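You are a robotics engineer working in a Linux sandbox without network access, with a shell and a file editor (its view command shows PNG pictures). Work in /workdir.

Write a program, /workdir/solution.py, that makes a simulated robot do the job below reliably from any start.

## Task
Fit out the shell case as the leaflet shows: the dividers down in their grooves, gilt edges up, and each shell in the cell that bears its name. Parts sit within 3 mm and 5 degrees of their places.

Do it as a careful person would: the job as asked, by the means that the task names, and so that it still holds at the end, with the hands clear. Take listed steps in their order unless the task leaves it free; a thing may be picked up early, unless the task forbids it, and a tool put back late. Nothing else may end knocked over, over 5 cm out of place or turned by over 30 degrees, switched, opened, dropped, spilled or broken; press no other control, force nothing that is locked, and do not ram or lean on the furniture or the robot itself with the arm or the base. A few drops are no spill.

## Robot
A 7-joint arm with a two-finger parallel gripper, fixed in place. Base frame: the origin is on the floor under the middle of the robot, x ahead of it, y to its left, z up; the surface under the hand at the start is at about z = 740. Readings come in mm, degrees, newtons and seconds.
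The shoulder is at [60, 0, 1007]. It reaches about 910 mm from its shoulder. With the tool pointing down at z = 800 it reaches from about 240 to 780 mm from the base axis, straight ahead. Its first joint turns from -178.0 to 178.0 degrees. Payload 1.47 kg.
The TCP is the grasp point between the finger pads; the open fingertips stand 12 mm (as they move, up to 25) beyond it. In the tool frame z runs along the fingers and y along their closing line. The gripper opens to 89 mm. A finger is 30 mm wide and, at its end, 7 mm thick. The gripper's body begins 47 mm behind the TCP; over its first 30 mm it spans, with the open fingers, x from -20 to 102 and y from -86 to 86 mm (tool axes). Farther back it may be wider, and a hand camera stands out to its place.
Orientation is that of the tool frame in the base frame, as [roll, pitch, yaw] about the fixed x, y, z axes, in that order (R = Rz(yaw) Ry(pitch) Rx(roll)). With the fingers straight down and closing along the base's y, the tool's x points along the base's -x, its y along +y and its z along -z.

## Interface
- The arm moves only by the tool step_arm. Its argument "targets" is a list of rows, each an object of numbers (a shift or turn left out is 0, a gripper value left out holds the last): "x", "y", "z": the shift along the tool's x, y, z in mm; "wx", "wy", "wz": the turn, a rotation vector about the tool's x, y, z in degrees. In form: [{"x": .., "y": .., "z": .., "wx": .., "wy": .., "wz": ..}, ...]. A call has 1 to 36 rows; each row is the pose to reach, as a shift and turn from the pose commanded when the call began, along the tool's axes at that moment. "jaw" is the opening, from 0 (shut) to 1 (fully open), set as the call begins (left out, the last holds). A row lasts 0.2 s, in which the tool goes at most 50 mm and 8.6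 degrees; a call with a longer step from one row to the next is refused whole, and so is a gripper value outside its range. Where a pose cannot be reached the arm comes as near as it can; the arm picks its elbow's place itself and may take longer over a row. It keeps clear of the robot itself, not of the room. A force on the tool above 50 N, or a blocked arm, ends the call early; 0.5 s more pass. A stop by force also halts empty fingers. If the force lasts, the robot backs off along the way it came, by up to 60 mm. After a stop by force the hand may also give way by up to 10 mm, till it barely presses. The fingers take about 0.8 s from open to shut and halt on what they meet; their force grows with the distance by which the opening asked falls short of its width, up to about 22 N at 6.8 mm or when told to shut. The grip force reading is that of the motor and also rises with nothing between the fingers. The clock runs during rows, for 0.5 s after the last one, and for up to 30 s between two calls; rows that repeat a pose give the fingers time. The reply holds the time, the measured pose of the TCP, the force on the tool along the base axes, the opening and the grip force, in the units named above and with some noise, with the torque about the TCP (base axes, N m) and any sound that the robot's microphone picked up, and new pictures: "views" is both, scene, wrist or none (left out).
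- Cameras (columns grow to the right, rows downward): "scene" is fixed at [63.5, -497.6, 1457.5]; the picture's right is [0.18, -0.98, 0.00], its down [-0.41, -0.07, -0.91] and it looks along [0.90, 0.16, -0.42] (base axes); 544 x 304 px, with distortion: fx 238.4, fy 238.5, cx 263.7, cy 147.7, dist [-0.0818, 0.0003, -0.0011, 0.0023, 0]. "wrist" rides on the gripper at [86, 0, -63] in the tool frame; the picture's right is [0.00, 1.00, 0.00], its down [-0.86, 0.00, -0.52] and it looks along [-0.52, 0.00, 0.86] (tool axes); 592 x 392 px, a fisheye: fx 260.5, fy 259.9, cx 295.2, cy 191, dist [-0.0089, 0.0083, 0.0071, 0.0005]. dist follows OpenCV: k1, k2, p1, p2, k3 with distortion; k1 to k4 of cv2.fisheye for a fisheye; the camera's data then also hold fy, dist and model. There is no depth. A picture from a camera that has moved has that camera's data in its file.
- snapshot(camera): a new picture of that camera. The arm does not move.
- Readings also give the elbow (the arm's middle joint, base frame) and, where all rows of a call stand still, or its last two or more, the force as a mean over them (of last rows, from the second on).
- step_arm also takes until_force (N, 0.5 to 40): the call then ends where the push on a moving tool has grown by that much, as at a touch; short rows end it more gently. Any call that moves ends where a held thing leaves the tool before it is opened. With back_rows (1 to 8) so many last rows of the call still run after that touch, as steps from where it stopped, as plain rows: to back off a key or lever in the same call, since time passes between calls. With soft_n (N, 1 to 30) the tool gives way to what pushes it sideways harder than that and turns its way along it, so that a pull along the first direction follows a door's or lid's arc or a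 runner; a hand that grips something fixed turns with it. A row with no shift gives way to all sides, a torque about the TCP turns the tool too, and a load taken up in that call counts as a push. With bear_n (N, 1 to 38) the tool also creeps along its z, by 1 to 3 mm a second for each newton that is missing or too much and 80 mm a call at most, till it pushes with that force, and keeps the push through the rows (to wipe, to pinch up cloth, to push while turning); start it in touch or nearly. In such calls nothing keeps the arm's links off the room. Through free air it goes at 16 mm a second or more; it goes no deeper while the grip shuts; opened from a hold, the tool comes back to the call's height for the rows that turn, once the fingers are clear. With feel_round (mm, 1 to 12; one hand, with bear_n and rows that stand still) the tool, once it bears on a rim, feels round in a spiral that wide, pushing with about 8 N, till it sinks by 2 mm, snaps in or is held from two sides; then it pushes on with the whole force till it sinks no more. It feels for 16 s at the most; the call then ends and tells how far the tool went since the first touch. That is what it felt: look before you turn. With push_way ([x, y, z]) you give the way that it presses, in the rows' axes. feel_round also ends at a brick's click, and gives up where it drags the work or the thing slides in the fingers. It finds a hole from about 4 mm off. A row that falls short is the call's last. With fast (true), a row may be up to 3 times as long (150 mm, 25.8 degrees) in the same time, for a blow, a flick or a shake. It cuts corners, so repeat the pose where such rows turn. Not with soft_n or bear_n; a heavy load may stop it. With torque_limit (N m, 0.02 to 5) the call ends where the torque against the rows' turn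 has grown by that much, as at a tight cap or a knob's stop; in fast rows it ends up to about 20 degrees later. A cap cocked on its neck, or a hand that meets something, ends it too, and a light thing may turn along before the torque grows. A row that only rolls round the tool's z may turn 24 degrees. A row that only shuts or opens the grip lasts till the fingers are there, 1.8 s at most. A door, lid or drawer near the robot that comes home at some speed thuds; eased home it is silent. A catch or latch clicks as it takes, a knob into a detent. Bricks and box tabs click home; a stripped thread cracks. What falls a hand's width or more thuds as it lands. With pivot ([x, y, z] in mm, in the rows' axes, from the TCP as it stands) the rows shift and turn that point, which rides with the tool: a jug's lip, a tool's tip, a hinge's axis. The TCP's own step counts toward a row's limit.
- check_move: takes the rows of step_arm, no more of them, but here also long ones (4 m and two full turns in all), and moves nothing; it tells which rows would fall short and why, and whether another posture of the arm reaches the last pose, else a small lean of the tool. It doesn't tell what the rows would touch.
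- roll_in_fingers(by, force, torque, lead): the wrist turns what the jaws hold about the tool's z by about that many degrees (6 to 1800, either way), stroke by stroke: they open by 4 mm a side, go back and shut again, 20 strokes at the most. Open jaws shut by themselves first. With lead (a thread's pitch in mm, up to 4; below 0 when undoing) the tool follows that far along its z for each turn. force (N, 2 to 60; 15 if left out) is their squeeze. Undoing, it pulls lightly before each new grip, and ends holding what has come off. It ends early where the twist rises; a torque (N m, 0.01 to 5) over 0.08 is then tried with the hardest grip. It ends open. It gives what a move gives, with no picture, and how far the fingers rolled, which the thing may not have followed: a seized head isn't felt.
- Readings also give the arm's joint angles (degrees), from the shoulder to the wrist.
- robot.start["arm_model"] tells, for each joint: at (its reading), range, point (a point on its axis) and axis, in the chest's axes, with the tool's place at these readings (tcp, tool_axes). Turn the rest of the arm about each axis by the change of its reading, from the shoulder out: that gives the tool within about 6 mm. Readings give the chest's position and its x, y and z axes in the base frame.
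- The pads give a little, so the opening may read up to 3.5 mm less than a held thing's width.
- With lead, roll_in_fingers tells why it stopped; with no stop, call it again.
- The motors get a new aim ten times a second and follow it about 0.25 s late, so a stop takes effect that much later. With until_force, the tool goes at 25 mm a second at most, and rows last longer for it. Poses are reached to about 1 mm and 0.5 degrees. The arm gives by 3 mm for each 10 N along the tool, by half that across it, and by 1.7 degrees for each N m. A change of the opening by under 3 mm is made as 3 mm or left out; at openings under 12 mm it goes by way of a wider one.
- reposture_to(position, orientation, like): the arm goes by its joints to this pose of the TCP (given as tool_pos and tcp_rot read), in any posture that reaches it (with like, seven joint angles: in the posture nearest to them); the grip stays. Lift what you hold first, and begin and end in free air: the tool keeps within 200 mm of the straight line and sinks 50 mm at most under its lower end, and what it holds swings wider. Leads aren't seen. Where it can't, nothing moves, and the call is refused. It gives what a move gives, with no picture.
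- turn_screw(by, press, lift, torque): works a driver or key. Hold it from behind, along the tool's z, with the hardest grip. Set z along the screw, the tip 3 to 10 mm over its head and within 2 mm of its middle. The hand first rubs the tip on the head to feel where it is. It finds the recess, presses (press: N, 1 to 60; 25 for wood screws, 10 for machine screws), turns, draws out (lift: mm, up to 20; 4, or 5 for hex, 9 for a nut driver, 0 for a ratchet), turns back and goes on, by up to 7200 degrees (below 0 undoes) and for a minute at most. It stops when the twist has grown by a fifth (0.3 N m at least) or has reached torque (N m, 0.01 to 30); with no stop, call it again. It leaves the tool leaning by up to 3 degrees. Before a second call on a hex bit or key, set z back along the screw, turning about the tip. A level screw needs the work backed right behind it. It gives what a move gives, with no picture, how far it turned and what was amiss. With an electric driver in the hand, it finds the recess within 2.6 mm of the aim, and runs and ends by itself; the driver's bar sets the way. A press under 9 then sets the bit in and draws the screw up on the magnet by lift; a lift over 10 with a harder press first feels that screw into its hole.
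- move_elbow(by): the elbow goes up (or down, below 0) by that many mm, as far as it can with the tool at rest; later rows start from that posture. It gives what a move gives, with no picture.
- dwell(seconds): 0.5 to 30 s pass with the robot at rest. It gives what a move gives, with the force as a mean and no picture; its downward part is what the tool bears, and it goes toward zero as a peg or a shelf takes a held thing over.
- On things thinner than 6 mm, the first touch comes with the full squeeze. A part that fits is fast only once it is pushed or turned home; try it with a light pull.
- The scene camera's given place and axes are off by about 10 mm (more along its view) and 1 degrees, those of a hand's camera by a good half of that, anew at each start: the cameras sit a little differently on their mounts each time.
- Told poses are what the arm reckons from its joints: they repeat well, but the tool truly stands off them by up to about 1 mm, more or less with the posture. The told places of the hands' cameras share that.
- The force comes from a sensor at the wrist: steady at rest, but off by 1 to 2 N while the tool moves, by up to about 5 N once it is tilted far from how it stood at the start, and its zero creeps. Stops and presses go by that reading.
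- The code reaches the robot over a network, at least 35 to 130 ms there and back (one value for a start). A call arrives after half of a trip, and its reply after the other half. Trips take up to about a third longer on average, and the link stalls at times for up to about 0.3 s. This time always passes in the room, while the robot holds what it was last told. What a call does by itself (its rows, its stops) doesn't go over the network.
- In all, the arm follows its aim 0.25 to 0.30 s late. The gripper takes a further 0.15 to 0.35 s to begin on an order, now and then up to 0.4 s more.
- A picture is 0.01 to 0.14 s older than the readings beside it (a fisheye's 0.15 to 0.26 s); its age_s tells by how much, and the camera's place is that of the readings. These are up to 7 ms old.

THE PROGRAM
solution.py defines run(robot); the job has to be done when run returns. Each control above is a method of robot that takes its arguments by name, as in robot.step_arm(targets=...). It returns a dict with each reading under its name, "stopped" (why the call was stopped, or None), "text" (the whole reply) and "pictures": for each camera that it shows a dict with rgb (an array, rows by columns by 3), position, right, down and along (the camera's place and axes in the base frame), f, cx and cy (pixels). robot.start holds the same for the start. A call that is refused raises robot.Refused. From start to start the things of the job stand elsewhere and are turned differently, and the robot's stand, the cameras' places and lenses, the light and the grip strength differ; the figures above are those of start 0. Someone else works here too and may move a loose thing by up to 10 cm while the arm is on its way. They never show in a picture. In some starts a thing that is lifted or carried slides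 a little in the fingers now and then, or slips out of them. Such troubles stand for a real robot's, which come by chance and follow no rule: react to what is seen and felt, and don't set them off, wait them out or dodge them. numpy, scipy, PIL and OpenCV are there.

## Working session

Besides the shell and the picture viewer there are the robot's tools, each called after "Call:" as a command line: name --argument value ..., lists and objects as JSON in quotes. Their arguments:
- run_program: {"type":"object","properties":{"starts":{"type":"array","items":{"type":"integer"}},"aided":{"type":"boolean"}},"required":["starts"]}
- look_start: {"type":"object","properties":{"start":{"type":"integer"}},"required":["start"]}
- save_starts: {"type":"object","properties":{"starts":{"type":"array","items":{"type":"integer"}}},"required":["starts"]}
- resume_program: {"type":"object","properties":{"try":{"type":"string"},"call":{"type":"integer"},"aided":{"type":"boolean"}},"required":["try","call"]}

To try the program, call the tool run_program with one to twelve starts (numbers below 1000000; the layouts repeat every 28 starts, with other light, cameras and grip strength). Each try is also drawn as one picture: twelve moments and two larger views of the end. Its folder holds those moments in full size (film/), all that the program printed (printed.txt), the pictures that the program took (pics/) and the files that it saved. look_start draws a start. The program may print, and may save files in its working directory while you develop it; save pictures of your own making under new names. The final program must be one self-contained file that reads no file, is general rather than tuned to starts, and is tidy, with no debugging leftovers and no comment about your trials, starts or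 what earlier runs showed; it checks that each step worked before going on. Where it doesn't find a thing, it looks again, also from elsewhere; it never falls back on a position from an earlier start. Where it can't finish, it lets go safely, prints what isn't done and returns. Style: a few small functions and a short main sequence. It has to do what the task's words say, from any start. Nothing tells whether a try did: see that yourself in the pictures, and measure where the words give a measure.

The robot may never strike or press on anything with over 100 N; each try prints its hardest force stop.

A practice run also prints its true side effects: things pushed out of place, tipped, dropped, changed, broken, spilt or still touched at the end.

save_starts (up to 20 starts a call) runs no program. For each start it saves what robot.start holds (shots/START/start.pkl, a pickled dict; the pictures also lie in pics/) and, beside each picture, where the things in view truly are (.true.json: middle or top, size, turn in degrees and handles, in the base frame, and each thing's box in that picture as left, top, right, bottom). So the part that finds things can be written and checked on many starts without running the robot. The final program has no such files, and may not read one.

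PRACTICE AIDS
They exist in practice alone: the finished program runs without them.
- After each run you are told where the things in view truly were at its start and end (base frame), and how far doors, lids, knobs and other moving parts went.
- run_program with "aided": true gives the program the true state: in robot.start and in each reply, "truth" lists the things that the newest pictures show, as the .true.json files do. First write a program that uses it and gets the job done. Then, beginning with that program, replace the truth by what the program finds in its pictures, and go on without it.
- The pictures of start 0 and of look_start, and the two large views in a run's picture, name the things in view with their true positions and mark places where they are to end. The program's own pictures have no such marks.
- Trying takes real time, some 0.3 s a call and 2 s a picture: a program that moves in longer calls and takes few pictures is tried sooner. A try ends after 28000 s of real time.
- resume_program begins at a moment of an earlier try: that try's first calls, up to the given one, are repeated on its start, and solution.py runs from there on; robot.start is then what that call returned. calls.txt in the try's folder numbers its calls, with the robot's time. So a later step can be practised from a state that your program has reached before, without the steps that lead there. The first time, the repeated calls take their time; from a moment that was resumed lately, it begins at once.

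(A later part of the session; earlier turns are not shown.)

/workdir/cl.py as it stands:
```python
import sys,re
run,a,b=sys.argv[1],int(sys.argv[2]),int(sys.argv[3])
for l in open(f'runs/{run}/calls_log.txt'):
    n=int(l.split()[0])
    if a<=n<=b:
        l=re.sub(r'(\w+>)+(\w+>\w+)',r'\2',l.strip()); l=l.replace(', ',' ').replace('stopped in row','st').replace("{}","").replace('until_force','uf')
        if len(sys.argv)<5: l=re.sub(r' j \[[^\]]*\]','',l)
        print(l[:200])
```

```bash
cd /workdir; grep -v " see \| cover \| back \|held\|pressed\|lower\|laid\|unload" runs/083_start385/dbg.txt | grep -v "LIE .* upright" | awk '$1>330' | cut -c1-110 | head -120
```

```text
332   took cowrie pitch 0 w 30.4 open 40.6 gap 32.0 ground -0.6 [0.3, -0.6, 1.1]
349 OFF cowrie [0.7 3.9] -0.9
353   draw turn 0 gap 24.4 30.4 h 9.7 [-0.1 -0.1  0.7] 25.3 0
362 OFF cowrie [1.  1.3] 0.4
380   took starfish pitch 0 w 49.7 open 59.7 gap 49.9 ground -0.7 [0.6, 0.4, 1.8]
393 OFF starfish [-0.3  2.4] 0.5
397   draw turn -126 gap 34.7 49.7 h 6.3 [0.2 0.  0.6] 34.9 0
407 OFF starfish [-0.5  1.9] 0.3
421   took cockle pitch 0 w 43.6 open 53.8 gap 43.2 ground -0.7 [0.1, 0.0, -0.1]
435 OFF cockle [ 0.3 -0.1] -1.3
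447   took scallop pitch 0 w 54.4 open 64.5 gap 54.4 ground -0.5 [-0.2, -0.5, 0.8]
460 OFF scallop [-0.1  0.7] 3.2
464   draw turn 126 gap 41.9 52.9 h 5.7 [ 0.1 -0.2 -0.4] 41.9 0
466 LOST 786.7 draw_shell>come_free>withdraw [622.5 245.5 787.1 -60.7  -0.1   0.1] gap 43.2
471 OFF scallop [ 7.4 -0.9] -1.8
475   draw turn 126 gap 36.9 52.9 h 7.8 [0.3 0.2 0.5] 36.8 0
484 OFF scallop [1.6 0.1] -0.5
498   took whelk pitch 0 w 29.8 open 39.9 gap 27.5 ground -0.7 [-0.5, -0.4, 2.7]
512 OFF whelk [0.9 1.6] -0.1
528 ROUND
533 OFF olive [-0.5 -0.2] 0.3
542 LIE turret askew None
553   snatch turret tips 1 short -0.8 gap 21 least 3 got 17.6 True [ 0.3 -0.5  0.6]
566 LIE turret askew None
569   rack 0.67 [ 2.  2.  0.  0. -0.  0.]
571   rack 0.74 [-2. -2.  0.  0. -0.  0.]
575   ledge [-20.  -74.5   0.  -90.   -0.    0. ] [617.9  48.8 765.   95.   63.    0. ] [542.6 507.3 765.6 193
582   took turret pitch 0 w 17.4 open 30.4 gap 17.6 ground -1.0 [0.2, -0.8, 0.8]
598   took turret pitch -7 w 63.0 open 77.0 gap 62.1 ground -1.4 [0.5, -0.7, 2.4]
614 LIE turret askew None
617   rack 0.7 [ 2.  2.  0.  0. -0.  0.]
619   rack 0.71 [-1. -2.  0.  0. -0.  0.]
623   ledge [-20.  -74.5   0.  -90.   -0.    0. ] [620.   0. 765.  90.  63.   0.] [543.6 507.6 765.6 193.1  -7
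630   took turret pitch 0 w 17.4 open 30.4 gap 17.3 ground -0.7 [0.2, -0.7, 0.8]
646   took turret pitch -7 w 63.0 open 77.0 gap 62.1 ground -1.3 [0.5, 0.1, 2.3]
662 LIE turret askew None
665   rack 0.67 [-2. -2.  0.  0. -0.  0.]
667   rack 0.7 [ 2.  2.  0.  0. -0.  0.]
671   ledge [-20.  -74.5   0.  -90.   -0.    0. ] [578.  -45.3 765.   85.   63.    0. ] [543.6 507.6 765.6 193
678   took turret pitch 0 w 17.4 open 30.4 gap 17.3 ground -0.8 [0.2, -0.6, 0.7]
694   took turret pitch -7 w 63.0 open 77.0 gap 62.7 ground -1.2 [0.1, 0.1, 2.4]
717   took turret pitch 0 w 17.4 open 30.4 gap 16.0 ground -0.8 [0.5, -0.8, 0.8]
731 OFF turret [-0.5  0.3] -0.7
736 OFF urchin [1.3 2.6] -0.7
740   draw turn 108 gap 40.6 41.6 h 4.2 [-0.2 -0.2  0. ] 40.6 1
749 OFF urchin [-0.4  4.3] 0.1
755   draw turn 72 gap 41.6 41.6 h -1.4 [-0.2  0.2  1.2] 41.6 1
765 OFF urchin [ 0. -0.] -0.7
770 OFF moon snail [-0.  -1.4] 0.3
779 LIE cowrie askew None
789   snatch cowrie tips 30 short 0.1 gap 35 least 5 got 5.8 False [ 0.3 -0.4  0.1]
796 LIE cowrie askew None
800   rake cowrie 1 [  1.2 -18.7] room -0.6 h 15.4 way 19.2
807 LIE cowrie askew None
811   rake cowrie 1 [  3.4 -14.6] room 3.9 h 16.3 way 15.1
818   rake cowrie 0 [3.4 0. ] room 8.3 h -1.0 way 3.7
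825 LIE cowrie askew None
829   rake cowrie 1 [ -0.6 -14.9] room 3.9 h 16.4 way 15.4
836 LIE cowrie askew None
846   snatch cowrie tips 31 short 0.7 gap 37 least 1 got 0.0 False [ 0.  -0.3  0. ]
853 LIE cowrie askew None
857   rake cowrie 1 [ -0.7 -15. ] room 3.6 h 16.3 way 15.5
864 LIE cowrie askew None
868   rake cowrie 1 [ -0.4 -14.4] room 4.1 h 16.6 way 14.9
875 LIE cowrie askew None
879   rake cowrie 1 [ -0.6 -14.7] room 3.9 h 16.9 way 15.2
886 LIE cowrie askew None
896   snatch cowrie tips 31 short 0.2 gap 41 least 5 got 5.8 False [ 0.2 -0.5  0.1]
903 LIE cowrie askew None
907   rake cowrie 1 [ -0.7 -14.4] room 3.7 h 16.6 way 14.9
914 LIE cowrie askew None
918   rake cowrie 1 [ -0.6 -14.1] room 3.8 h 16.8 way 14.6
925 LIE cowrie askew None
929   rake cowrie 1 [ -0.8 -13.8] room 4.2 h 16.6 way 14.3
936 LIE cowrie askew None
947 LOST 1643.5 fish_out>lift_out>open_to [636.5 319.4 796.3  85.4   0.6  -0.8] gap 3.8
947   snatch cowrie tips 22 short 6.0 gap 58 least 4 got 3.8 False [ 0.2 -0.5  0.1]
958   rake cowrie 1 [  3.1 -13.9] room -0.7 h 13.4 way 14.4
965   rake cowrie 0 [3.1 0. ] room 13.0 h 0.1 way 8.1
976   rake cowrie 1 [ -2.3 -10.4] room 3.7 h 14.2 way 10.9
983   rake cowrie 0 [-2.3  0. ] room 12.9 h 1.9 way 2.8
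995   spot cowrie 0.44 [630.  321.6]
1002   rake cowrie 1 [  1.4 -12.6] room 2.5 h 12.7 way 13.1
1009 LIE cowrie askew None
1020   snatch cowrie tips 2 short -0.1 gap 41 least 5 got 20.5 True [-0.3 -1.   2.1]
1034 LIE cowrie askew None
1037   rack 0.7 [-2. -2.  0.  0. -0.  0.]
1039   rack 0.75 [ 2.  1.  0.  0. -0.  0.]
1043   ledge None [572.1  90.3 765.  100.   63.    0. ] [652.3 100.4 763.3  32.8   0.    0. ]
1050   took cowrie pitch 0 w 47.5 open 61.5 gap 49.3 ground -0.7 [0.8, -1.1, 1.2]
1077   took cowrie pitch 0 w 30.4 open 40.6 gap 31.7 ground -0.8 [0.2, 0.4, 2.1]
1095   took cowrie pitch 0 w 30.4 open 40.6 gap 31.7 ground -0.7 [0.5, -0.7, 1.3]
1109 LIE cowrie askew None
1114   rake cowrie 0 [ 2.8 -0.9] room 8.3 h 1.9 way 3.3
1121 LIE cowrie askew None
1126   rake cowrie 0 [-2.  -1.8] room 9.1 h 1.9 way 2.5
1133   rake cowrie 1 [ 0.  -1.8] room 12.5 h 3.3 way 2.3
1145   rake cowrie 0 [2.8 0.3] room 10.9 h 2.5 way 3.3
1152 LIE cowrie askew None
1163   snatch cowrie tips 21 short -1.0 gap 42 least 6 got 6.4 False [ 0.1 -0.4  0. ]
1175   rake cowrie 0 [-1.9 -0.9] room 11.7 h 2.9 way 2.4
1194   snatch cowrie tips 1 short 16.8 gap 42 least 0 got 18.2 True [2.5 2.5 7. ]
1198   snatch cowrie tips 1 short 17.7 gap 42 least 0 got 15.7 True [ 0.6 -2.   5.4]
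1199 LOST 2119.2 place_shell>fish_out>lift_out [631.  307.7 799.7 -54.   -0.    0. ] gap 0.0
1214   spot cowrie 0.25 [632.  309.5]
1220 LIE cowrie askew None
1231   snatch cowrie tips 1 short 2.6 gap 30 least 6 got 25.0 True [-0.1 -0.6  3.8]
1247 LIE cowrie askew None
1250   rack 0.7 [-2.  2.  0.  0. -0.  0.]
1252   rack 0.76 [ 4. -2.  0.  0. -0.  0.]
1256   ledge None [657.7  52.3 765.   95.   63.    0. ] [ 639.6  108.8  763.3 -141.2    0.     0. ]
1264   took cowrie pitch 0 w 47.5 open 61.5 gap 49.3 ground -1.0 [0.0, -0.3, 0.1]
1292   took cowrie pitch 0 w 30.4 open 40.6 gap 32.0 ground -0.8 [0.6, 0.5, 1.8]
1310 OFF cowrie [1.2 3.6] -1.0
1315   draw turn 0 gap 24.4 30.4 h 10.1 [ 0.1 -0.2  0.2] 25.0 0
1324 OFF cowrie [1.2 1.4] 0.4
1329 OFF starfish [-0.1  0.6] 0.5
1336 OFF cockle [ 1.1 -3.7] 0.8
1340   draw turn 72 gap 39.9 43.9 h 4.2 [ 0.2 -0.1  0.1] 40.3 1
1349 OFF cockle [ 1.3 -2.4] -0.4
```

```bash
cd /workdir && ls && python cl.py 083_start385 455 470 && wc -l src/*.py
```

```text
__pycache__
avg.pkl
ba0.py
build.sh
cam0.py
caserows.pkl
cl.py
col.py
coldata.pkl
dbg.txt
details.pkl
draws.py
drops.py
ds.py
dv.sh
e.py
e1.py
ed.py
explib.py
final.py
final_solution.py
g_endgrip.bak
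geo0.py
incell.py
layouts.py
lib.py
mkviews.py
mont.py
mount0.pkl
mounts.pkl
nres.py
offs.py
olives.pkl
pics
plan_test.py
res.py
resume.sh
rl.sh
runs
shellviews.pkl
shots
show.py
slender.pkl
slender_d.pkl
slides.py
solution.py
src
src_ctx10a
src_ctx11_start
src_ctx12a
src_ctx13a
src_ctx14a
src_ctx15a
src_ctx16a
src_ctx5
src_ctx6
src_ctx7
src_ctx9a
st.py
start0
summ.py
t.py
t1.py
t2.py
t3.py
t4.py
topviews.pkl
tr.py
truemounts.pkl
view
455 763.2 come_free>withdraw [620.7 247.3 814.3 -95.1 -0.1 -0.1] e [-0.0 0.2 0.3 -0.0] F [-0.1 -0.1 -0.4] [0.04 -0.01 -0.01] g 57.3 0.1 
456 764.8 locate_shell>open_to [620.7 247.4 814.4 -95.1 -0.1 -0.1] e [-0.0 0.2 0.3 -0.0] F [-0.2 -0.1 -0.4] [0.04 -0.02 -0.01] g 89.0 0.1 {'jaw': 1.0}
457 765.7 look_from>travel [621.0 246.6 849.5 -95.1 -0.1 -0.2] e [0.3 -0.6 -0.5 -0.0] F [-0.2 0.0 -0.5] [0.02 -0.01 -0.01] g 89.0 0.1 
458 769.7 look_from>travel [559.3 221.8 850.0 24.1 15.2 -0.0] e [-0.5 0.3 0.0 0.2] F [0.5 -0.5 -0.1] [0.08 0.08 0.03] g 89.0 0.1 
459 770.6 look_from>travel [559.9 221.4 827.1 23.9 15.1 0.0] e [0.1 -0.1 0.2 -0.0] F [0.3 -0.4 -0.1] [0.06 0.06 0.01] g 89.0 0.1 
460 771.6 look_from>look [559.8 221.3 827.0 23.9 15.1 0.0] e [-0.0 -0.2 0.0 -0.0] F [0.4 -0.3 0.0] [0.05 0.06 0.02] g 89.0 0.0 
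461 774.2 draw_shell>open_to [559.8 221.3 827.0 23.9 15.2 0.0] e [-0.0 -0.2 0.0 -0.0] F [0.4 -0.3 0.0] [0.05 0.07 0.02] g 41.9 0.1 {'jaw': 0.4703880765415901}
462 777.3 draw_shell>travel [623.5 243.9 814.6 -56.1 0.2 -0.3] e [0.5 -0.2 0.6 -0.2] F [-0.1 -0.3 -0.3] [0.06 -0.01 0.0] g 41.9 0.1 
463 778.1 draw_shell>travel [623.3 244.0 801.2 -56.0 0.2 -0.1] e [0.3 -0.1 0.0 -0.1] F [0.0 0.2 0.2] [0.0 -0.01 -0.01] g 41.9 0.0 
464 782.7 place_shell>draw_shell [623.5 244.3 774.9 -56.0 0.1 0.0] e [0.5 0.2 3.3 -0.1] F [0.1 0.0 -0.2] [0.01 0.02 0.01] g 41.9 0.1 {'uf': 2.5} st 20: the force on the tool changed by as much
465 786.0 place_shell>draw_shell [623.6 245.0 775.8 -60.7 -0.2 0.2] e [1.0 0.0 0.9 0.0] F [-0.6 -0.1 4.9] [0.07 0.0 0.0] g 38.7 6.1 {'bear_n': 3}
466 786.7 come_free>withdraw [622.5 245.5 787.1 -60.7 -0.1 0.1] e [-1.1 0.5 -26.9 0.0] F [-0.1 -0.2 -0.3] [0.05 0.0 -0.01] g 43.2 0.2  st 2: the held thing left the tool; the commande
467 788.8 locate_shell>open_to [622.5 246.4 785.5 -60.9 -0.3 0.3] e [-0.8 1.2 -1.6 -0.2] F [-1.2 1.6 -5.2] [0.03 0.0 -0.09] g 88.3 0.1 {'jaw': 1.0}
468 790.7 look_from>travel [621.1 245.8 848.9 -60.8 -0.3 0.3] e [-2.2 0.7 -1.1 -0.1] F [-0.1 -0.3 -0.3] [0.07 -0.01 0.01] g 88.3 0.1 
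469 794.7 look_from>travel [558.3 220.6 849.6 23.7 14.8 -0.3] e [-1.1 0.3 -0.4 -0.1] F [0.7 -0.4 -0.1] [0.07 0.11 0.02] g 88.3 0.0 
470 795.6 look_from>travel [558.3 221.9 826.5 23.7 14.8 -0.4] e [-1.1 1.6 -0.4 -0.1] F [0.8 -0.6 0.1] [0.09 0.12 0.03] g 88.3 0.1 
   300 src/a_core.py
   126 src/b_fit.py
   288 src/c_case.py
   258 src/d_div.py
   277 src/d_stray.py
    72 src/dev.py
   210 src/e_shellsee.py
   248 src/f_shellmove.py
   297 src/g_fallen.py
   124 src/h_place.py
    27 src/x_collect.py
    31 src/x_drop.py
    35 src/x_dropdiv.py
    46 src/x_dropshell.py
    11 src/x_exp.py
    35 src/x_flip.py
    53 src/x_grip.py
    53 src/x_ins.py
    48 src/x_main.py
    48 src/x_nudge.py
    17 src/x_one.py
    25 src/x_prof.py
    43 src/x_push.py
    23 src/x_rec.py
    19 src/x_roll.py
    22 src/x_shell.py
    51 src/x_tumble.py
     7 src/x_up.py
  2794 total
```

```bash
cd /workdir && cat src/a_core.py src/f_shellmove.py
```

```text
"""Fit out the shell case: long dividers, short dividers, then the nine shells.

Lengths are in mm and angles in degrees. A pose is [x, y, z, yaw, pitch, roll]; for the tool,
yaw is the heading of its camera side, and pitch and roll lean the fingers ahead and to the left.
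"""
import collections
import copy
import itertools

import cv2
import numpy as np
from scipy import ndimage, optimize
from scipy.spatial.transform import Rotation

TABLE = 740.0
SHOULDER = np.array([60.0, 0.0, 1007.0])
FULL_GAP = 89.0
TEAL, WHITE = np.float32([86, 130, 130]), 265
UP = np.array([0.0, 0.0, 1.0, 0.0, 0.0, 0.0])


class Trouble(Exception):
    """A step did not work as planned."""


# ---------------------------------------------------------------- geometry

def wrap(angle, period=360.0):
    return (angle + period / 2) % period - period / 2


def heading(angle):
    return np.array([np.cos(np.radians(angle)), np.sin(np.radians(angle))])


def bearing(vector):
    return np.degrees(np.arctan2(vector[1], vector[0]))


def azimuth(point):
    return bearing(point[:2] - SHOULDER[:2])


def distance(a, b):
    return np.hypot(a[0] - b[0], a[1] - b[1])


def unit(vectors):
    return vectors / np.linalg.norm(vectors, axis=-1, keepdims=True)


def pose_of(x, y, z, yaw=0.0, pitch=0.0, roll=0.0):
    return np.array([x, y, z, yaw, pitch, roll], float)


def axes(pose):
    return Rotation.from_euler("ZYX", [pose[3], -pose[4], pose[5]], degrees=True).as_matrix()


def tool_axes(pose):
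    return axes(pose) * [1, -1, -1]


def to_world(pose, points):
    return np.asarray(points) @ axes(pose).T + pose[:3]


def to_local(pose, points):
    return (np.asarray(points) - pose[:3]) @ axes(pose)


def pose_from(position, frame, near=0.0):
    """The pose with these axes; of the yaws that are full turns apart, the one nearest to near."""
    yaw, pitch, roll = Rotation.from_matrix(frame).as_euler("ZYX", degrees=True)
    return pose_of(*position, near + wrap(yaw - near), -pitch, roll)


def compose(a, b):
    """The pose b, given in the frame a, as a pose in the frame that a is given in."""
    return pose_from(to_world(a, b[:3]), axes(a) @ axes(b), a[3] + b[3])


def inverse(pose):
    return pose_from(to_local(pose, np.zeros(3)), axes(pose).T, -pose[3])


def relative(frame, pose):
    return compose(inverse(frame), pose)


def moved(pose, ahead=0.0, left=0.0, up=0.0, turn=0.0):
    """The pose shifted level along and across its heading, raised and turned."""
    shift = ahead * heading(pose[3]) + left * heading(pose[3] + 90)
    return pose + pose_of(*shift, up, turn)


def turned_about(pose, pivot, angle):
    return compose(pose_of(*pivot[:2], 0, angle), pose - pose_of(*pivot[:2], 0))


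def aligned(pose, yaw):
    """The pose, or the same turned end for end, whichever heads nearer to the yaw."""
    turn = yaw + wrap(pose[3] - yaw, 180) - pose[3]
    return moved(pose, turn=turn) * np.r_[1, 1, 1, 1, [heading(turn)[0]] * 2]


def unwound(pose):
    """The same tool pose, with the yaw that keeps the last joint nearest to its middle."""
    return pose + pose_of(0, 0, 0, azimuth(pose) + wrap(pose[3] - azimuth(pose)) - pose[3])


def tip_length(gap):
    """How far the fingertips stand beyond the TCP; they swing on links of 55 mm."""
    return np.sqrt(55.0 ** 2 - ((gap - 18) / 2) ** 2) - 29.7


def reachable(pose, spare=0.0):
    """Whether the arm takes this tool pose, elbow up and clear of its limits, with some to spare."""
    frame = tool_axes(pose)
    fingers = frame[:, 2]
    flange = pose[:3] - 247 * fingers - SHOULDER
    forearm = unit(flange)
    for _ in range(4):
        offset = unit(forearm - (forearm @ fingers) * fingers)
        wrist = flange - 76 * offset
        span, out = np.linalg.norm(wrist), np.hypot(*wrist[:2])
        bend = np.arccos(np.clip((span ** 2 + 351.2 ** 2 - 297.7 ** 2) / (702.4 * span), -1, 1))
        slope = np.arctan2(wrist[2], out) - bend - np.radians(12.7)
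        forearm = np.r_[wrist[:2] / out * np.cos(slope), np.sin(slope)]
    near = azimuth(pose) - pose[3]
    last_joint = near + wrap(-bearing(offset @ frame) - near)
    return (160 + spare < span < 642 - spare and out > 115 + spare and abs(last_joint) < 162
            and forearm @ fingers < np.cos(np.radians(14 + spare)) and offset @ flange > 0)


# ---------------------------------------------------------------- pictures

def balanced(rgb):
    """The picture with its exposure and colour cast evened out on the teal table.

    The camera flattens its highlights, so these change less than the darker values.
    """
    red, green, blue = rgb.transpose(2, 0, 1)
    table = (green > 40) & (green > 1.2 * red) & (np.abs(blue - green) < 0.14 * green)
    if table.sum() < 2000:
        return rgb
    gain = np.log(1 - TEAL / WHITE) / np.log(1 - np.median(rgb[table], axis=0) / WHITE)
    return WHITE * (1 - (1 - rgb / WHITE) ** gain)


class View:
    """A picture of the hand camera; mount is the camera's pose in the tool's frame."""

    def __init__(self, reply, mount):
        self.data = reply["pictures"]["wrist"]
        self.rgb = balanced(self.data["rgb"].astype(np.float32))
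        self.tool, self.gap = measured_pose(reply), reply["finger_gap"]
        self.remount(mount)

    def remount(self, mount):
        camera = compose(self.tool, mount)
        self.mount, self.position, self.frame = mount, camera[:3], axes(camera)

    def project(self, points):
        local = (points - self.position) @ self.frame
        radius = np.hypot(local[..., 0], local[..., 1]) + 1e-9
        angle = np.arctan2(radius, local[..., 2])
        scale = angle * np.polyval([*self.data["dist"][::-1], 1], angle ** 2) / radius
        focal, middle = [self.data["f"], self.data["fy"]], [self.data["cx"], self.data["cy"]]
        return local[..., :2] * scale[..., None] * focal + middle

    def sees(self, points):
        """Which points lie inside the picture and not behind the hand."""
        pixels = self.project(points)
        height, width = self.rgb.shape[:2]
        inside = (pixels[..., 1] > 3) & (pixels[..., 1] < height - 58)
        inside &= np.hypot(pixels[..., 0] - width / 2, pixels[..., 1] - height / 2) < 0.47 * width
        eye = to_local(self.tool, self.position)
        ray = to_local(self.tool, points) - eye
        for front in (17.0, -17.0):
            part = (front - eye[0]) / np.minimum(ray[..., :1], -1e-6)
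            hit = eye + ray * part
            side, above_tip = np.abs(hit[..., 1]) - self.gap / 2, hit[..., 2] + tip_length(self.gap)
            inside &= ~((part[..., 0] < 1) & (above_tip > -3) & (side > -5)
                        & (side < np.where(above_tip > 36, 60, 16)))
        return inside

    def colours(self, points):
        return sample(self.rgb, self.project(points))


def sample(image, pixels):
    pixels = pixels.astype(np.float32)
    return cv2.remap(image, pixels[..., 0], pixels[..., 1], cv2.INTER_LINEAR)


def grid(pose, half_x, half_y, step):
    """A raster of points in the pose's plane; columns run along its x, rows along its y."""
    x, y = np.meshgrid(np.arange(-half_x, half_x + step / 2, step),
                       np.arange(-half_y, half_y + step / 2, step))
    return to_world(pose, np.dstack([x, y, 0 * x]))


# ---------------------------------------------------------------- the arm

def measured_pose(reply):
    frame = Rotation.from_euler("xyz", reply["tcp_rot"], degrees=True).as_matrix() * [1, -1, -1]
    place = np.array(reply["tool_pos"])
    return pose_from(place, frame, azimuth(place) - reply["joint angles"][6])


def told_mount(reply):
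    camera = reply["pictures"]["wrist"]
    frame = np.array([camera[key] for key in ("right", "down", "along")]).T
    return relative(measured_pose(reply), pose_from(camera["position"], frame))


class Arm:
    """Moves the tool to poses in the base frame; aim is the pose last commanded."""

    def __init__(self, robot):
        self.robot, self.reply = robot, robot.start
        self.aim, self.mount = self.pose, told_mount(self.reply)

    @property
    def pose(self):
        return measured_pose(self.reply)

    @property
    def gap(self):
        return self.reply["finger_gap"]

    @property
    def force(self):
        return np.array(self.reply["force"])

    @property
    def holding(self):
        return self.gap > 3 and self.reply["grip_force"] > 8

    def follow(self, poses, **options):
        """Run the poses as the rows of one call. True if the call was stopped early."""
        frame, rows = tool_axes(self.aim), []
        for pose in poses:
            turn = Rotation.from_matrix(frame.T @ tool_axes(pose)).as_rotvec(degrees=True)
            shift = (pose - self.aim)[:3] @ frame
            rows.append(dict(zip(("x", "y", "z", "wx", "wy", "wz"), np.r_[shift, turn].tolist())))
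        self.reply = self.robot.step_arm(targets=rows, **options)
        stopped = self.reply["stopped"] is not None
        way = np.concatenate([np.linspace(*row, 50) for row in zip([self.aim, *poses], poses)])
        self.aim = way[np.linalg.norm(way - self.pose, axis=1).argmin() if stopped else -1]
        if np.any(np.abs(self.pose - self.aim) > [6, 6, 6, 3, 3, 3]):
            self.aim, stopped = self.pose, True
        elif "bear_n" in options:
            self.aim = self.pose
        return stopped

    def slide(self, goal, step=40.0, **options):
        """Go straight to the goal, by at most step a row. True if stopped on the way."""
        change = goal - self.aim
        count = max(np.linalg.norm(change[:3]) / step, np.abs(change[3:]).sum() / 8, 1)
        poses = np.linspace(self.aim, goal, int(np.ceil(count)) + 1)[1:]
        return any(self.follow(poses[i:i + 20], **options) for i in range(0, len(poses), 20))

    def go(self, goal, step=40.0, **options):
        if self.slide(goal, step, **options):
            raise Trouble(f"the arm stopped on its way: {self.reply['stopped']}")

    def feel_down(self, goal, beyond, force=3.0):
        """Come down on the goal, or up to beyond it. Gives how far over it something was met."""
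        for height, step in ((5, 3), (-beyond, 1.5)):
            if self.aim[2] > goal[2] + height:
                if self.slide(goal + height * UP, step, until_force=force):
                    break
        return self.pose[2] - goal[2]

    def take_stock(self):
        """In free air, bring the aim in line with the pose; small differences are partly noise."""
        error = self.pose - self.aim
        self.aim = self.aim + error * np.where(np.abs(error) > 1.8, 1, 0.3)

    def open_to(self, gap, pose=None):
        poses = [self.aim if pose is None else pose] * 2
        self.follow(poses, jaw=float(np.clip(gap / FULL_GAP, 0, 1)))

    def straighten(self):
        """Take the present pose anew with the elbow up, in line with the shoulder and the hand."""
        way = azimuth(self.aim)
        like = [way, 10, 0, 120, 0, 50, wrap(way - self.aim[3])]
        try:
            self.reply = self.robot.reposture_to(position=self.reply["tool_pos"],
                                                 orientation=self.reply["tcp_rot"],
                                                 like=np.float64(like).tolist())
        except self.robot.Refused:
            return
        self.aim = self.pose

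    def look(self):
        self.follow([self.aim] * 2, views="wrist")
        return View(self.reply, self.mount)


# ---------------------------------------------------------------- moving the shells

LAY = -4.0
PLAY = 1.6


def shell_place(case, shell, lay=LAY):
    """Where the leaflet shows the shell: in the middle of its cell, a little below the name."""
    middle = (shell.outline.min(axis=0) + shell.outline.max(axis=0)) / 2
    return compose(case, pose_of(shell.cell[0] - middle[0], shell.cell[1] + lay, FLOOR - RIM))


class Grip:
    """A hold on a shell: the tool's pose in the shell's frame, with the tips on the ground.

    A slender shell that is taken askew turns square to the fingers as they close.
    """

    def __init__(self, shell, turn, pitch):
        square = pose_of(0, 0, 0, 180 * round(turn / 180) + shell.facet if shell.slender else turn)
        spots = to_local(square, shell.outline[shell.outline[:, 0] > shell.waist])
        touches = [spots[side > side.max() - 0.2] for side in (-spots[:, 1], spots[:, 1])]
        forked = any(np.diff(np.sort(touch[:, 0])).max(initial=0) > 10 for touch in touches)
        right, left = (touch.mean(axis=0) for touch in touches)
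        spread, (ahead, aside, _) = abs(left[0] - right[0]), (left + right) / 2
        behind = min(shell.level / np.tan(np.radians(2 * pitch + 0.01)), 15)
        slack = max(min(behind - 8 - spread / 2, abs(ahead)), 0)
        if shell.waist > -30:
            ahead, slack = (shell.waist + 15) * heading(square[3])[0], 0
        middle = moved(square, ahead - slack * np.sign(ahead), aside, turn=turn - square[3])
        spots = to_local(middle, shell.outline)
        self.middle, self.skew, self.width = middle, abs(turn - square[3]), left[1] - right[1]
        self.span = 2 * np.abs(spots[np.abs(spots[:, 0]) < 22, 1]).max()
        self.square = spread < 1.5 and not forked
        self.sound = self.skew <= 54 and spread <= 2 * behind + 3 and not (forked and pitch)
        self.pose = compose(moved(middle, -behind) + pose_of(0, 0, 0, 0, pitch),
                            pose_of(15, 0, tip_length(self.width)))

    def on(self, pose):
        return unwound(compose(pose, self.pose))


def first_clear(start, end, gap, obstacles, margin=0.5):
    """The first pose on the way from start to end at which the hand is clear; or None."""
    poses = np.linspace(start, end, int(2 * np.linalg.norm((end - start)[:3])) + 2)
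    return next((pose for pose in poses if clearance(pose, gap, obstacles) > margin), None)


def surroundings(bench, shell):
    """Everything that the hand has to keep off while it handles this shell."""
    others = [box(pose, *np.abs(other.outline[:, :2]).max(axis=0) + 1, pose[2] - TABLE + other.height)
              for other, pose in bench.shells.items() if other is not shell and (
                  not in_case(bench.case, pose[:3]) or distance(pose, bench.shells[shell]) > 35)]
    return walls(bench.case) + others + [box(bench.rack_middle, *RACK, 15)]


def opening(bench, shell, pose, grip):
    """How wide the fingers can be as they come down for this grip; None if they cannot come."""
    tool, obstacles = grip.on(pose), surroundings(bench, shell)
    if all(bench.allows(tool + up * UP, grip.span + 10) for up in (0, 50)):
        for room in (10, 7, 4):
            if all(clearance(tool + up * UP, grip.span + room, obstacles) > room / 5 - 0.7
                   for up in (0, 15, 30)):
                return grip.span + room
    return None


def entry(bench, shell, grip):
    """The lowest tool pose in the shell's cell at which the fingers can let go; or None."""
    tool = grip.on(shell_place(bench.case, shell, -1 if shell.slender else -2.5))
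    tool = first_clear(tool, tool + (30 if shell.wide else 0) * UP, grip.width + PLAY,
                       walls(bench.case), 0.3)
    if tool is not None and all(bench.allows(tool + up * UP, grip.width) for up in (0, 40)):
        return tool
    return None


def direct_grip(bench, shell, pose):
    """A grip that takes the shell from this pose straight to its place; or None."""
    for pitch in (0, 10, 20):
        grips = [Grip(shell, turn, pitch) for turn in shell.holds]
        grips = [grip for grip in grips if grip.sound and opening(bench, shell, pose, grip)
                 and entry(bench, shell, grip) is not None]
        if grips:
            return min(grips, key=lambda grip: abs(wrap(grip.on(pose)[3] - azimuth(pose))))
    return None


def spare_grips(bench, shell, pose):
    """All grips that can take the shell from this pose, the surest first."""
    grips = [(pitch, Grip(shell, turn, pitch))
             for turn in range(0, 360, 18) for pitch in range(0, 51, 10)]
    grips.sort(key=lambda item: item[0] + 1.5 * item[1].skew + np.random.random())
    return (grip for _, grip in grips if grip.sound and opening(bench, shell, pose, grip))


def grasp(bench, shell, tool, gap, width):
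    """Feel for the ground on both sides of the shell, and grip it."""
    arm, shorter = bench.arm, (tip_length(width) - tip_length(gap)) * np.cos(np.radians(tool[4]))
    arm.open_to(gap)
    bench.travel(tool + 35 * UP, RIM + 40)
    ground = arm.feel_down(tool - shorter * UP, 3)
    if ground > 4:
        raise Trouble(f"the fingers came down on something by the {shell.name}")
    arm.go(tool + (ground - (1 if tool[4] > 5 else 0.3)) * UP)
    close_on(bench, width - 9, f"the {shell.name}")
    bench.in_hand = shell
    dbg('  took', shell.name, 'pitch', round(tool[4]), 'w', round(width, 1), 'open', round(gap, 1), 'gap', arm.gap, 'ground', round(ground, 1), arm.reply['force'])


def take_shell(bench, shell, pose, grip):
    """Grip the shell, and lift it over the case's rim."""
    grasp(bench, shell, grip.on(pose), opening(bench, shell, pose, grip), grip.width)
    bench.arm.go(grip.on(pose) + 48 * UP, 10)
    if not bench.arm.holding:
        raise Trouble(f"the {shell.name} slipped out")


def come_free(arm, rest):
    """Withdraw from a cell, but not while a finger leans on a divider and would lift it."""
    for _ in range(3):
        push = (arm.force - rest) @ axes(arm.aim)[:, 1]
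        if abs(push) < 0.8:
            break
        dbg('  unload', round(push, 1), arm.reply['grip_force'])
        arm.slide(moved(arm.aim, left=0.5 * np.sign(push)))
    withdraw(arm)


def lay_in_cell(bench, shell, grip):
    """Lay the held shell in its place, or let it go as low over it as the fingers fit."""
    arm = bench.arm
    DROP_SHELL(bench, shell, grip)
    for _ in range(2):
        bench.travel(grip.on(shell_place(bench.case, shell)) + 42 * UP, 0)
        if sees_case(bench, arm.look()):
            break
        find_case(bench)
    tool, place = entry(bench, shell, grip), grip.on(shell_place(bench.case, shell))
    if tool is None:
        raise Trouble(f"the cell of the {shell.name} is out of reach")
    arm.go(np.r_[tool[:2], place[2] + 36, tool[3:]])
    rest, height = arm.force, arm.feel_down(tool, 0 if shell.wide else 3)
    dbg('  laid', 'drop', round(tool[2] - place[2], 1), 'met', round(height, 1), arm.reply['force'], arm.gap)
    if height > 5 or not arm.holding:
        raise Trouble(f"the {shell.name} does not go into its cell")
    tool[2] = place[2] = arm.pose[2]
    nearest = first_clear(place, tool, arm.gap + PLAY, walls(bench.case), 0.1)
    if nearest is not None and not shell.wide:
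        arm.go(nearest)
    bench.leave(shell_place(bench.case, shell))
    arm.open_to(arm.gap + PLAY + shell.wide)
    come_free(arm, rest)


def free_spots(bench, shell, near):
    """A few bare places on the table, well within reach, the nearest first."""
    view = bench.look_down(pose_of(*(SHOULDER[:2] + 480 * heading(azimuth(near))), 0), 280)
    spots = [pose_of(*(SHOULDER[:2] + out * heading(way)), TABLE)
             for out in range(360, 601, 40) for way in range(-50, 61, 5)]
    taken = [pose for other, pose in bench.shells.items() if other is not shell]
    found = []
    for spot in sorted(spots, key=lambda spot: distance(spot, near)):
        around = grid(spot, 45, 45, 5)
        if (all(distance(spot, pose) > 80 for pose in taken) and not in_case(bench.case, spot[:3], 70)
                and np.mean(CLOTH(view.colours(around)) * view.sees(around) > 0.3) > 0.97):
            found.append(spot)
    return found[:6] + found[6::7]


def restage(bench, shell, pose, suits):
    """Lay the shell on a bare place, turned to suit the next step. False if no grip can take it."""
    grips = spare_grips(bench, shell, pose)
    first = next(grips, None)
    if first is None:
        return False
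    places = [moved(spot, turn=pose[3] + turn) for spot in free_spots(bench, shell, pose)
              for turn in sorted(range(-180, 180, 30), key=abs)]
    for grip in itertools.chain([first], grips):
        for place in places:
            goal = moved(place, turn=-wrap(grip.pose[3] - shell.facet, 180) * shell.slender)
            if not opening(bench, shell, goal, grip):
                continue
            if all(suits(bench, shell, moved(place, turn=turn)) for turn in (-25, 0, 25)):
                take_shell(bench, shell, pose, grip)
                bench.travel(grip.on(goal) + 48 * UP, 0)
                set_down(bench, grip.on(goal), place)
                return True
            places = [other for other in places if other is not place]
    raise Trouble(f"there is no room on the table for the {shell.name}")


def set_down(bench, tool, place):
    """Lower the held shell till it touches the table, and let it go."""
    arm = bench.arm
    arm.feel_down(tool, 3)
    bench.leave(place)
    arm.open_to(arm.gap + 8)
    withdraw(arm)


def pinches(bench, shell, pose, goal, pitch):
    """Ways to draw the shell to the goal by its flanks: worth, gap, width, first and last pose."""
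    off, obstacles = relative(pose, goal), walls(bench.case)
    twist, shift = np.clip(wrap(off[3]), -30, 30), np.hypot(*off[:2])
    margin = 0.5 if shell.rolls else 1.3
    if shell.wide:
        goal, twist = moved(pose, *off[:2] * (1 + 1.2 / max(shift, 2))), twist + np.clip(twist / 2, -2, 2)
    for turn in shell.holds if shell.slender else range(0, 360, 18):
        grip = Grip(shell, turn, pitch)
        ends = [grip.on(pose), grip.on(np.r_[goal[:3], pose[3] + twist, 0, 0])]
        ends[1][3] = ends[0][3] + twist
        gap = next((gap for gap in np.arange(grip.width + 8, 5, -1)
                    if all(clearance(end, gap, obstacles) > margin for end in ends)), 0)
        if gap and all(bench.allows(end + up * UP, gap) for end in ends for up in (0, 40)):
            along = abs(heading(turn + 90) @ off[:2]) / max(shift, abs(twist), 1)
            yield min(gap / grip.width, 1.1) + 0.4 * along, gap, grip.width, *ends


def draw_shell(bench, shell, pose, goal, choice):
    """Draw the shell to the goal in its cell: pinched, nudged, or pressed on where it is flat."""
    arm = bench.arm
    for pitch in (0, 10, 20):
        ways = sorted(pinches(bench, shell, pose, goal, pitch), key=lambda way: -way[0])[:4]
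        if ways:
            break
    else:
        raise Trouble(f"the {shell.name} cannot be reached in its cell")
    _, gap, width, start, end = ways[choice % len(ways)]
    arm.open_to(gap)
    bench.travel(start + 32 * UP, RIM + 40)
    rest = arm.force
    arm.slide(start - 2 * UP, 1.5, until_force=2.5)
    height = arm.pose[2] - start[2]
    dbg('  draw', 'turn', round(wrap(start[3] - pose[3])), 'gap', round(gap, 1), round(width, 1), 'h', round(height, 1), arm.force - rest, arm.gap, 0 + (height < 8 and not shell.wide))
    if shell.wide or height > 0.75 * shell.height:
        arm.follow(np.linspace(start, end, 7)[[0, 0, 0, 1, 2, 3, 4, 5, 6]] + height * UP, bear_n=3)
    elif height < 8 or shell.rolls:
        down = (height - 0.5 if height > 2 else 0.5) * UP
        arm.open_to(min(gap, width - 2) - 4, start + down)
        arm.follow(np.linspace(start, end, 9)[1:] + down)
        arm.open_to(min(arm.gap + PLAY, gap))
    else:
        end = np.r_[end[:3] + 0.4 * unit(end[:3] - start[:3] + 1e-6), start[3:]]
        arm.follow(np.linspace(start, end, 6)[[0, 1, 2, 3, 4, 5, 5]] + (height + 1) * UP)
    come_free(arm, rest)
```

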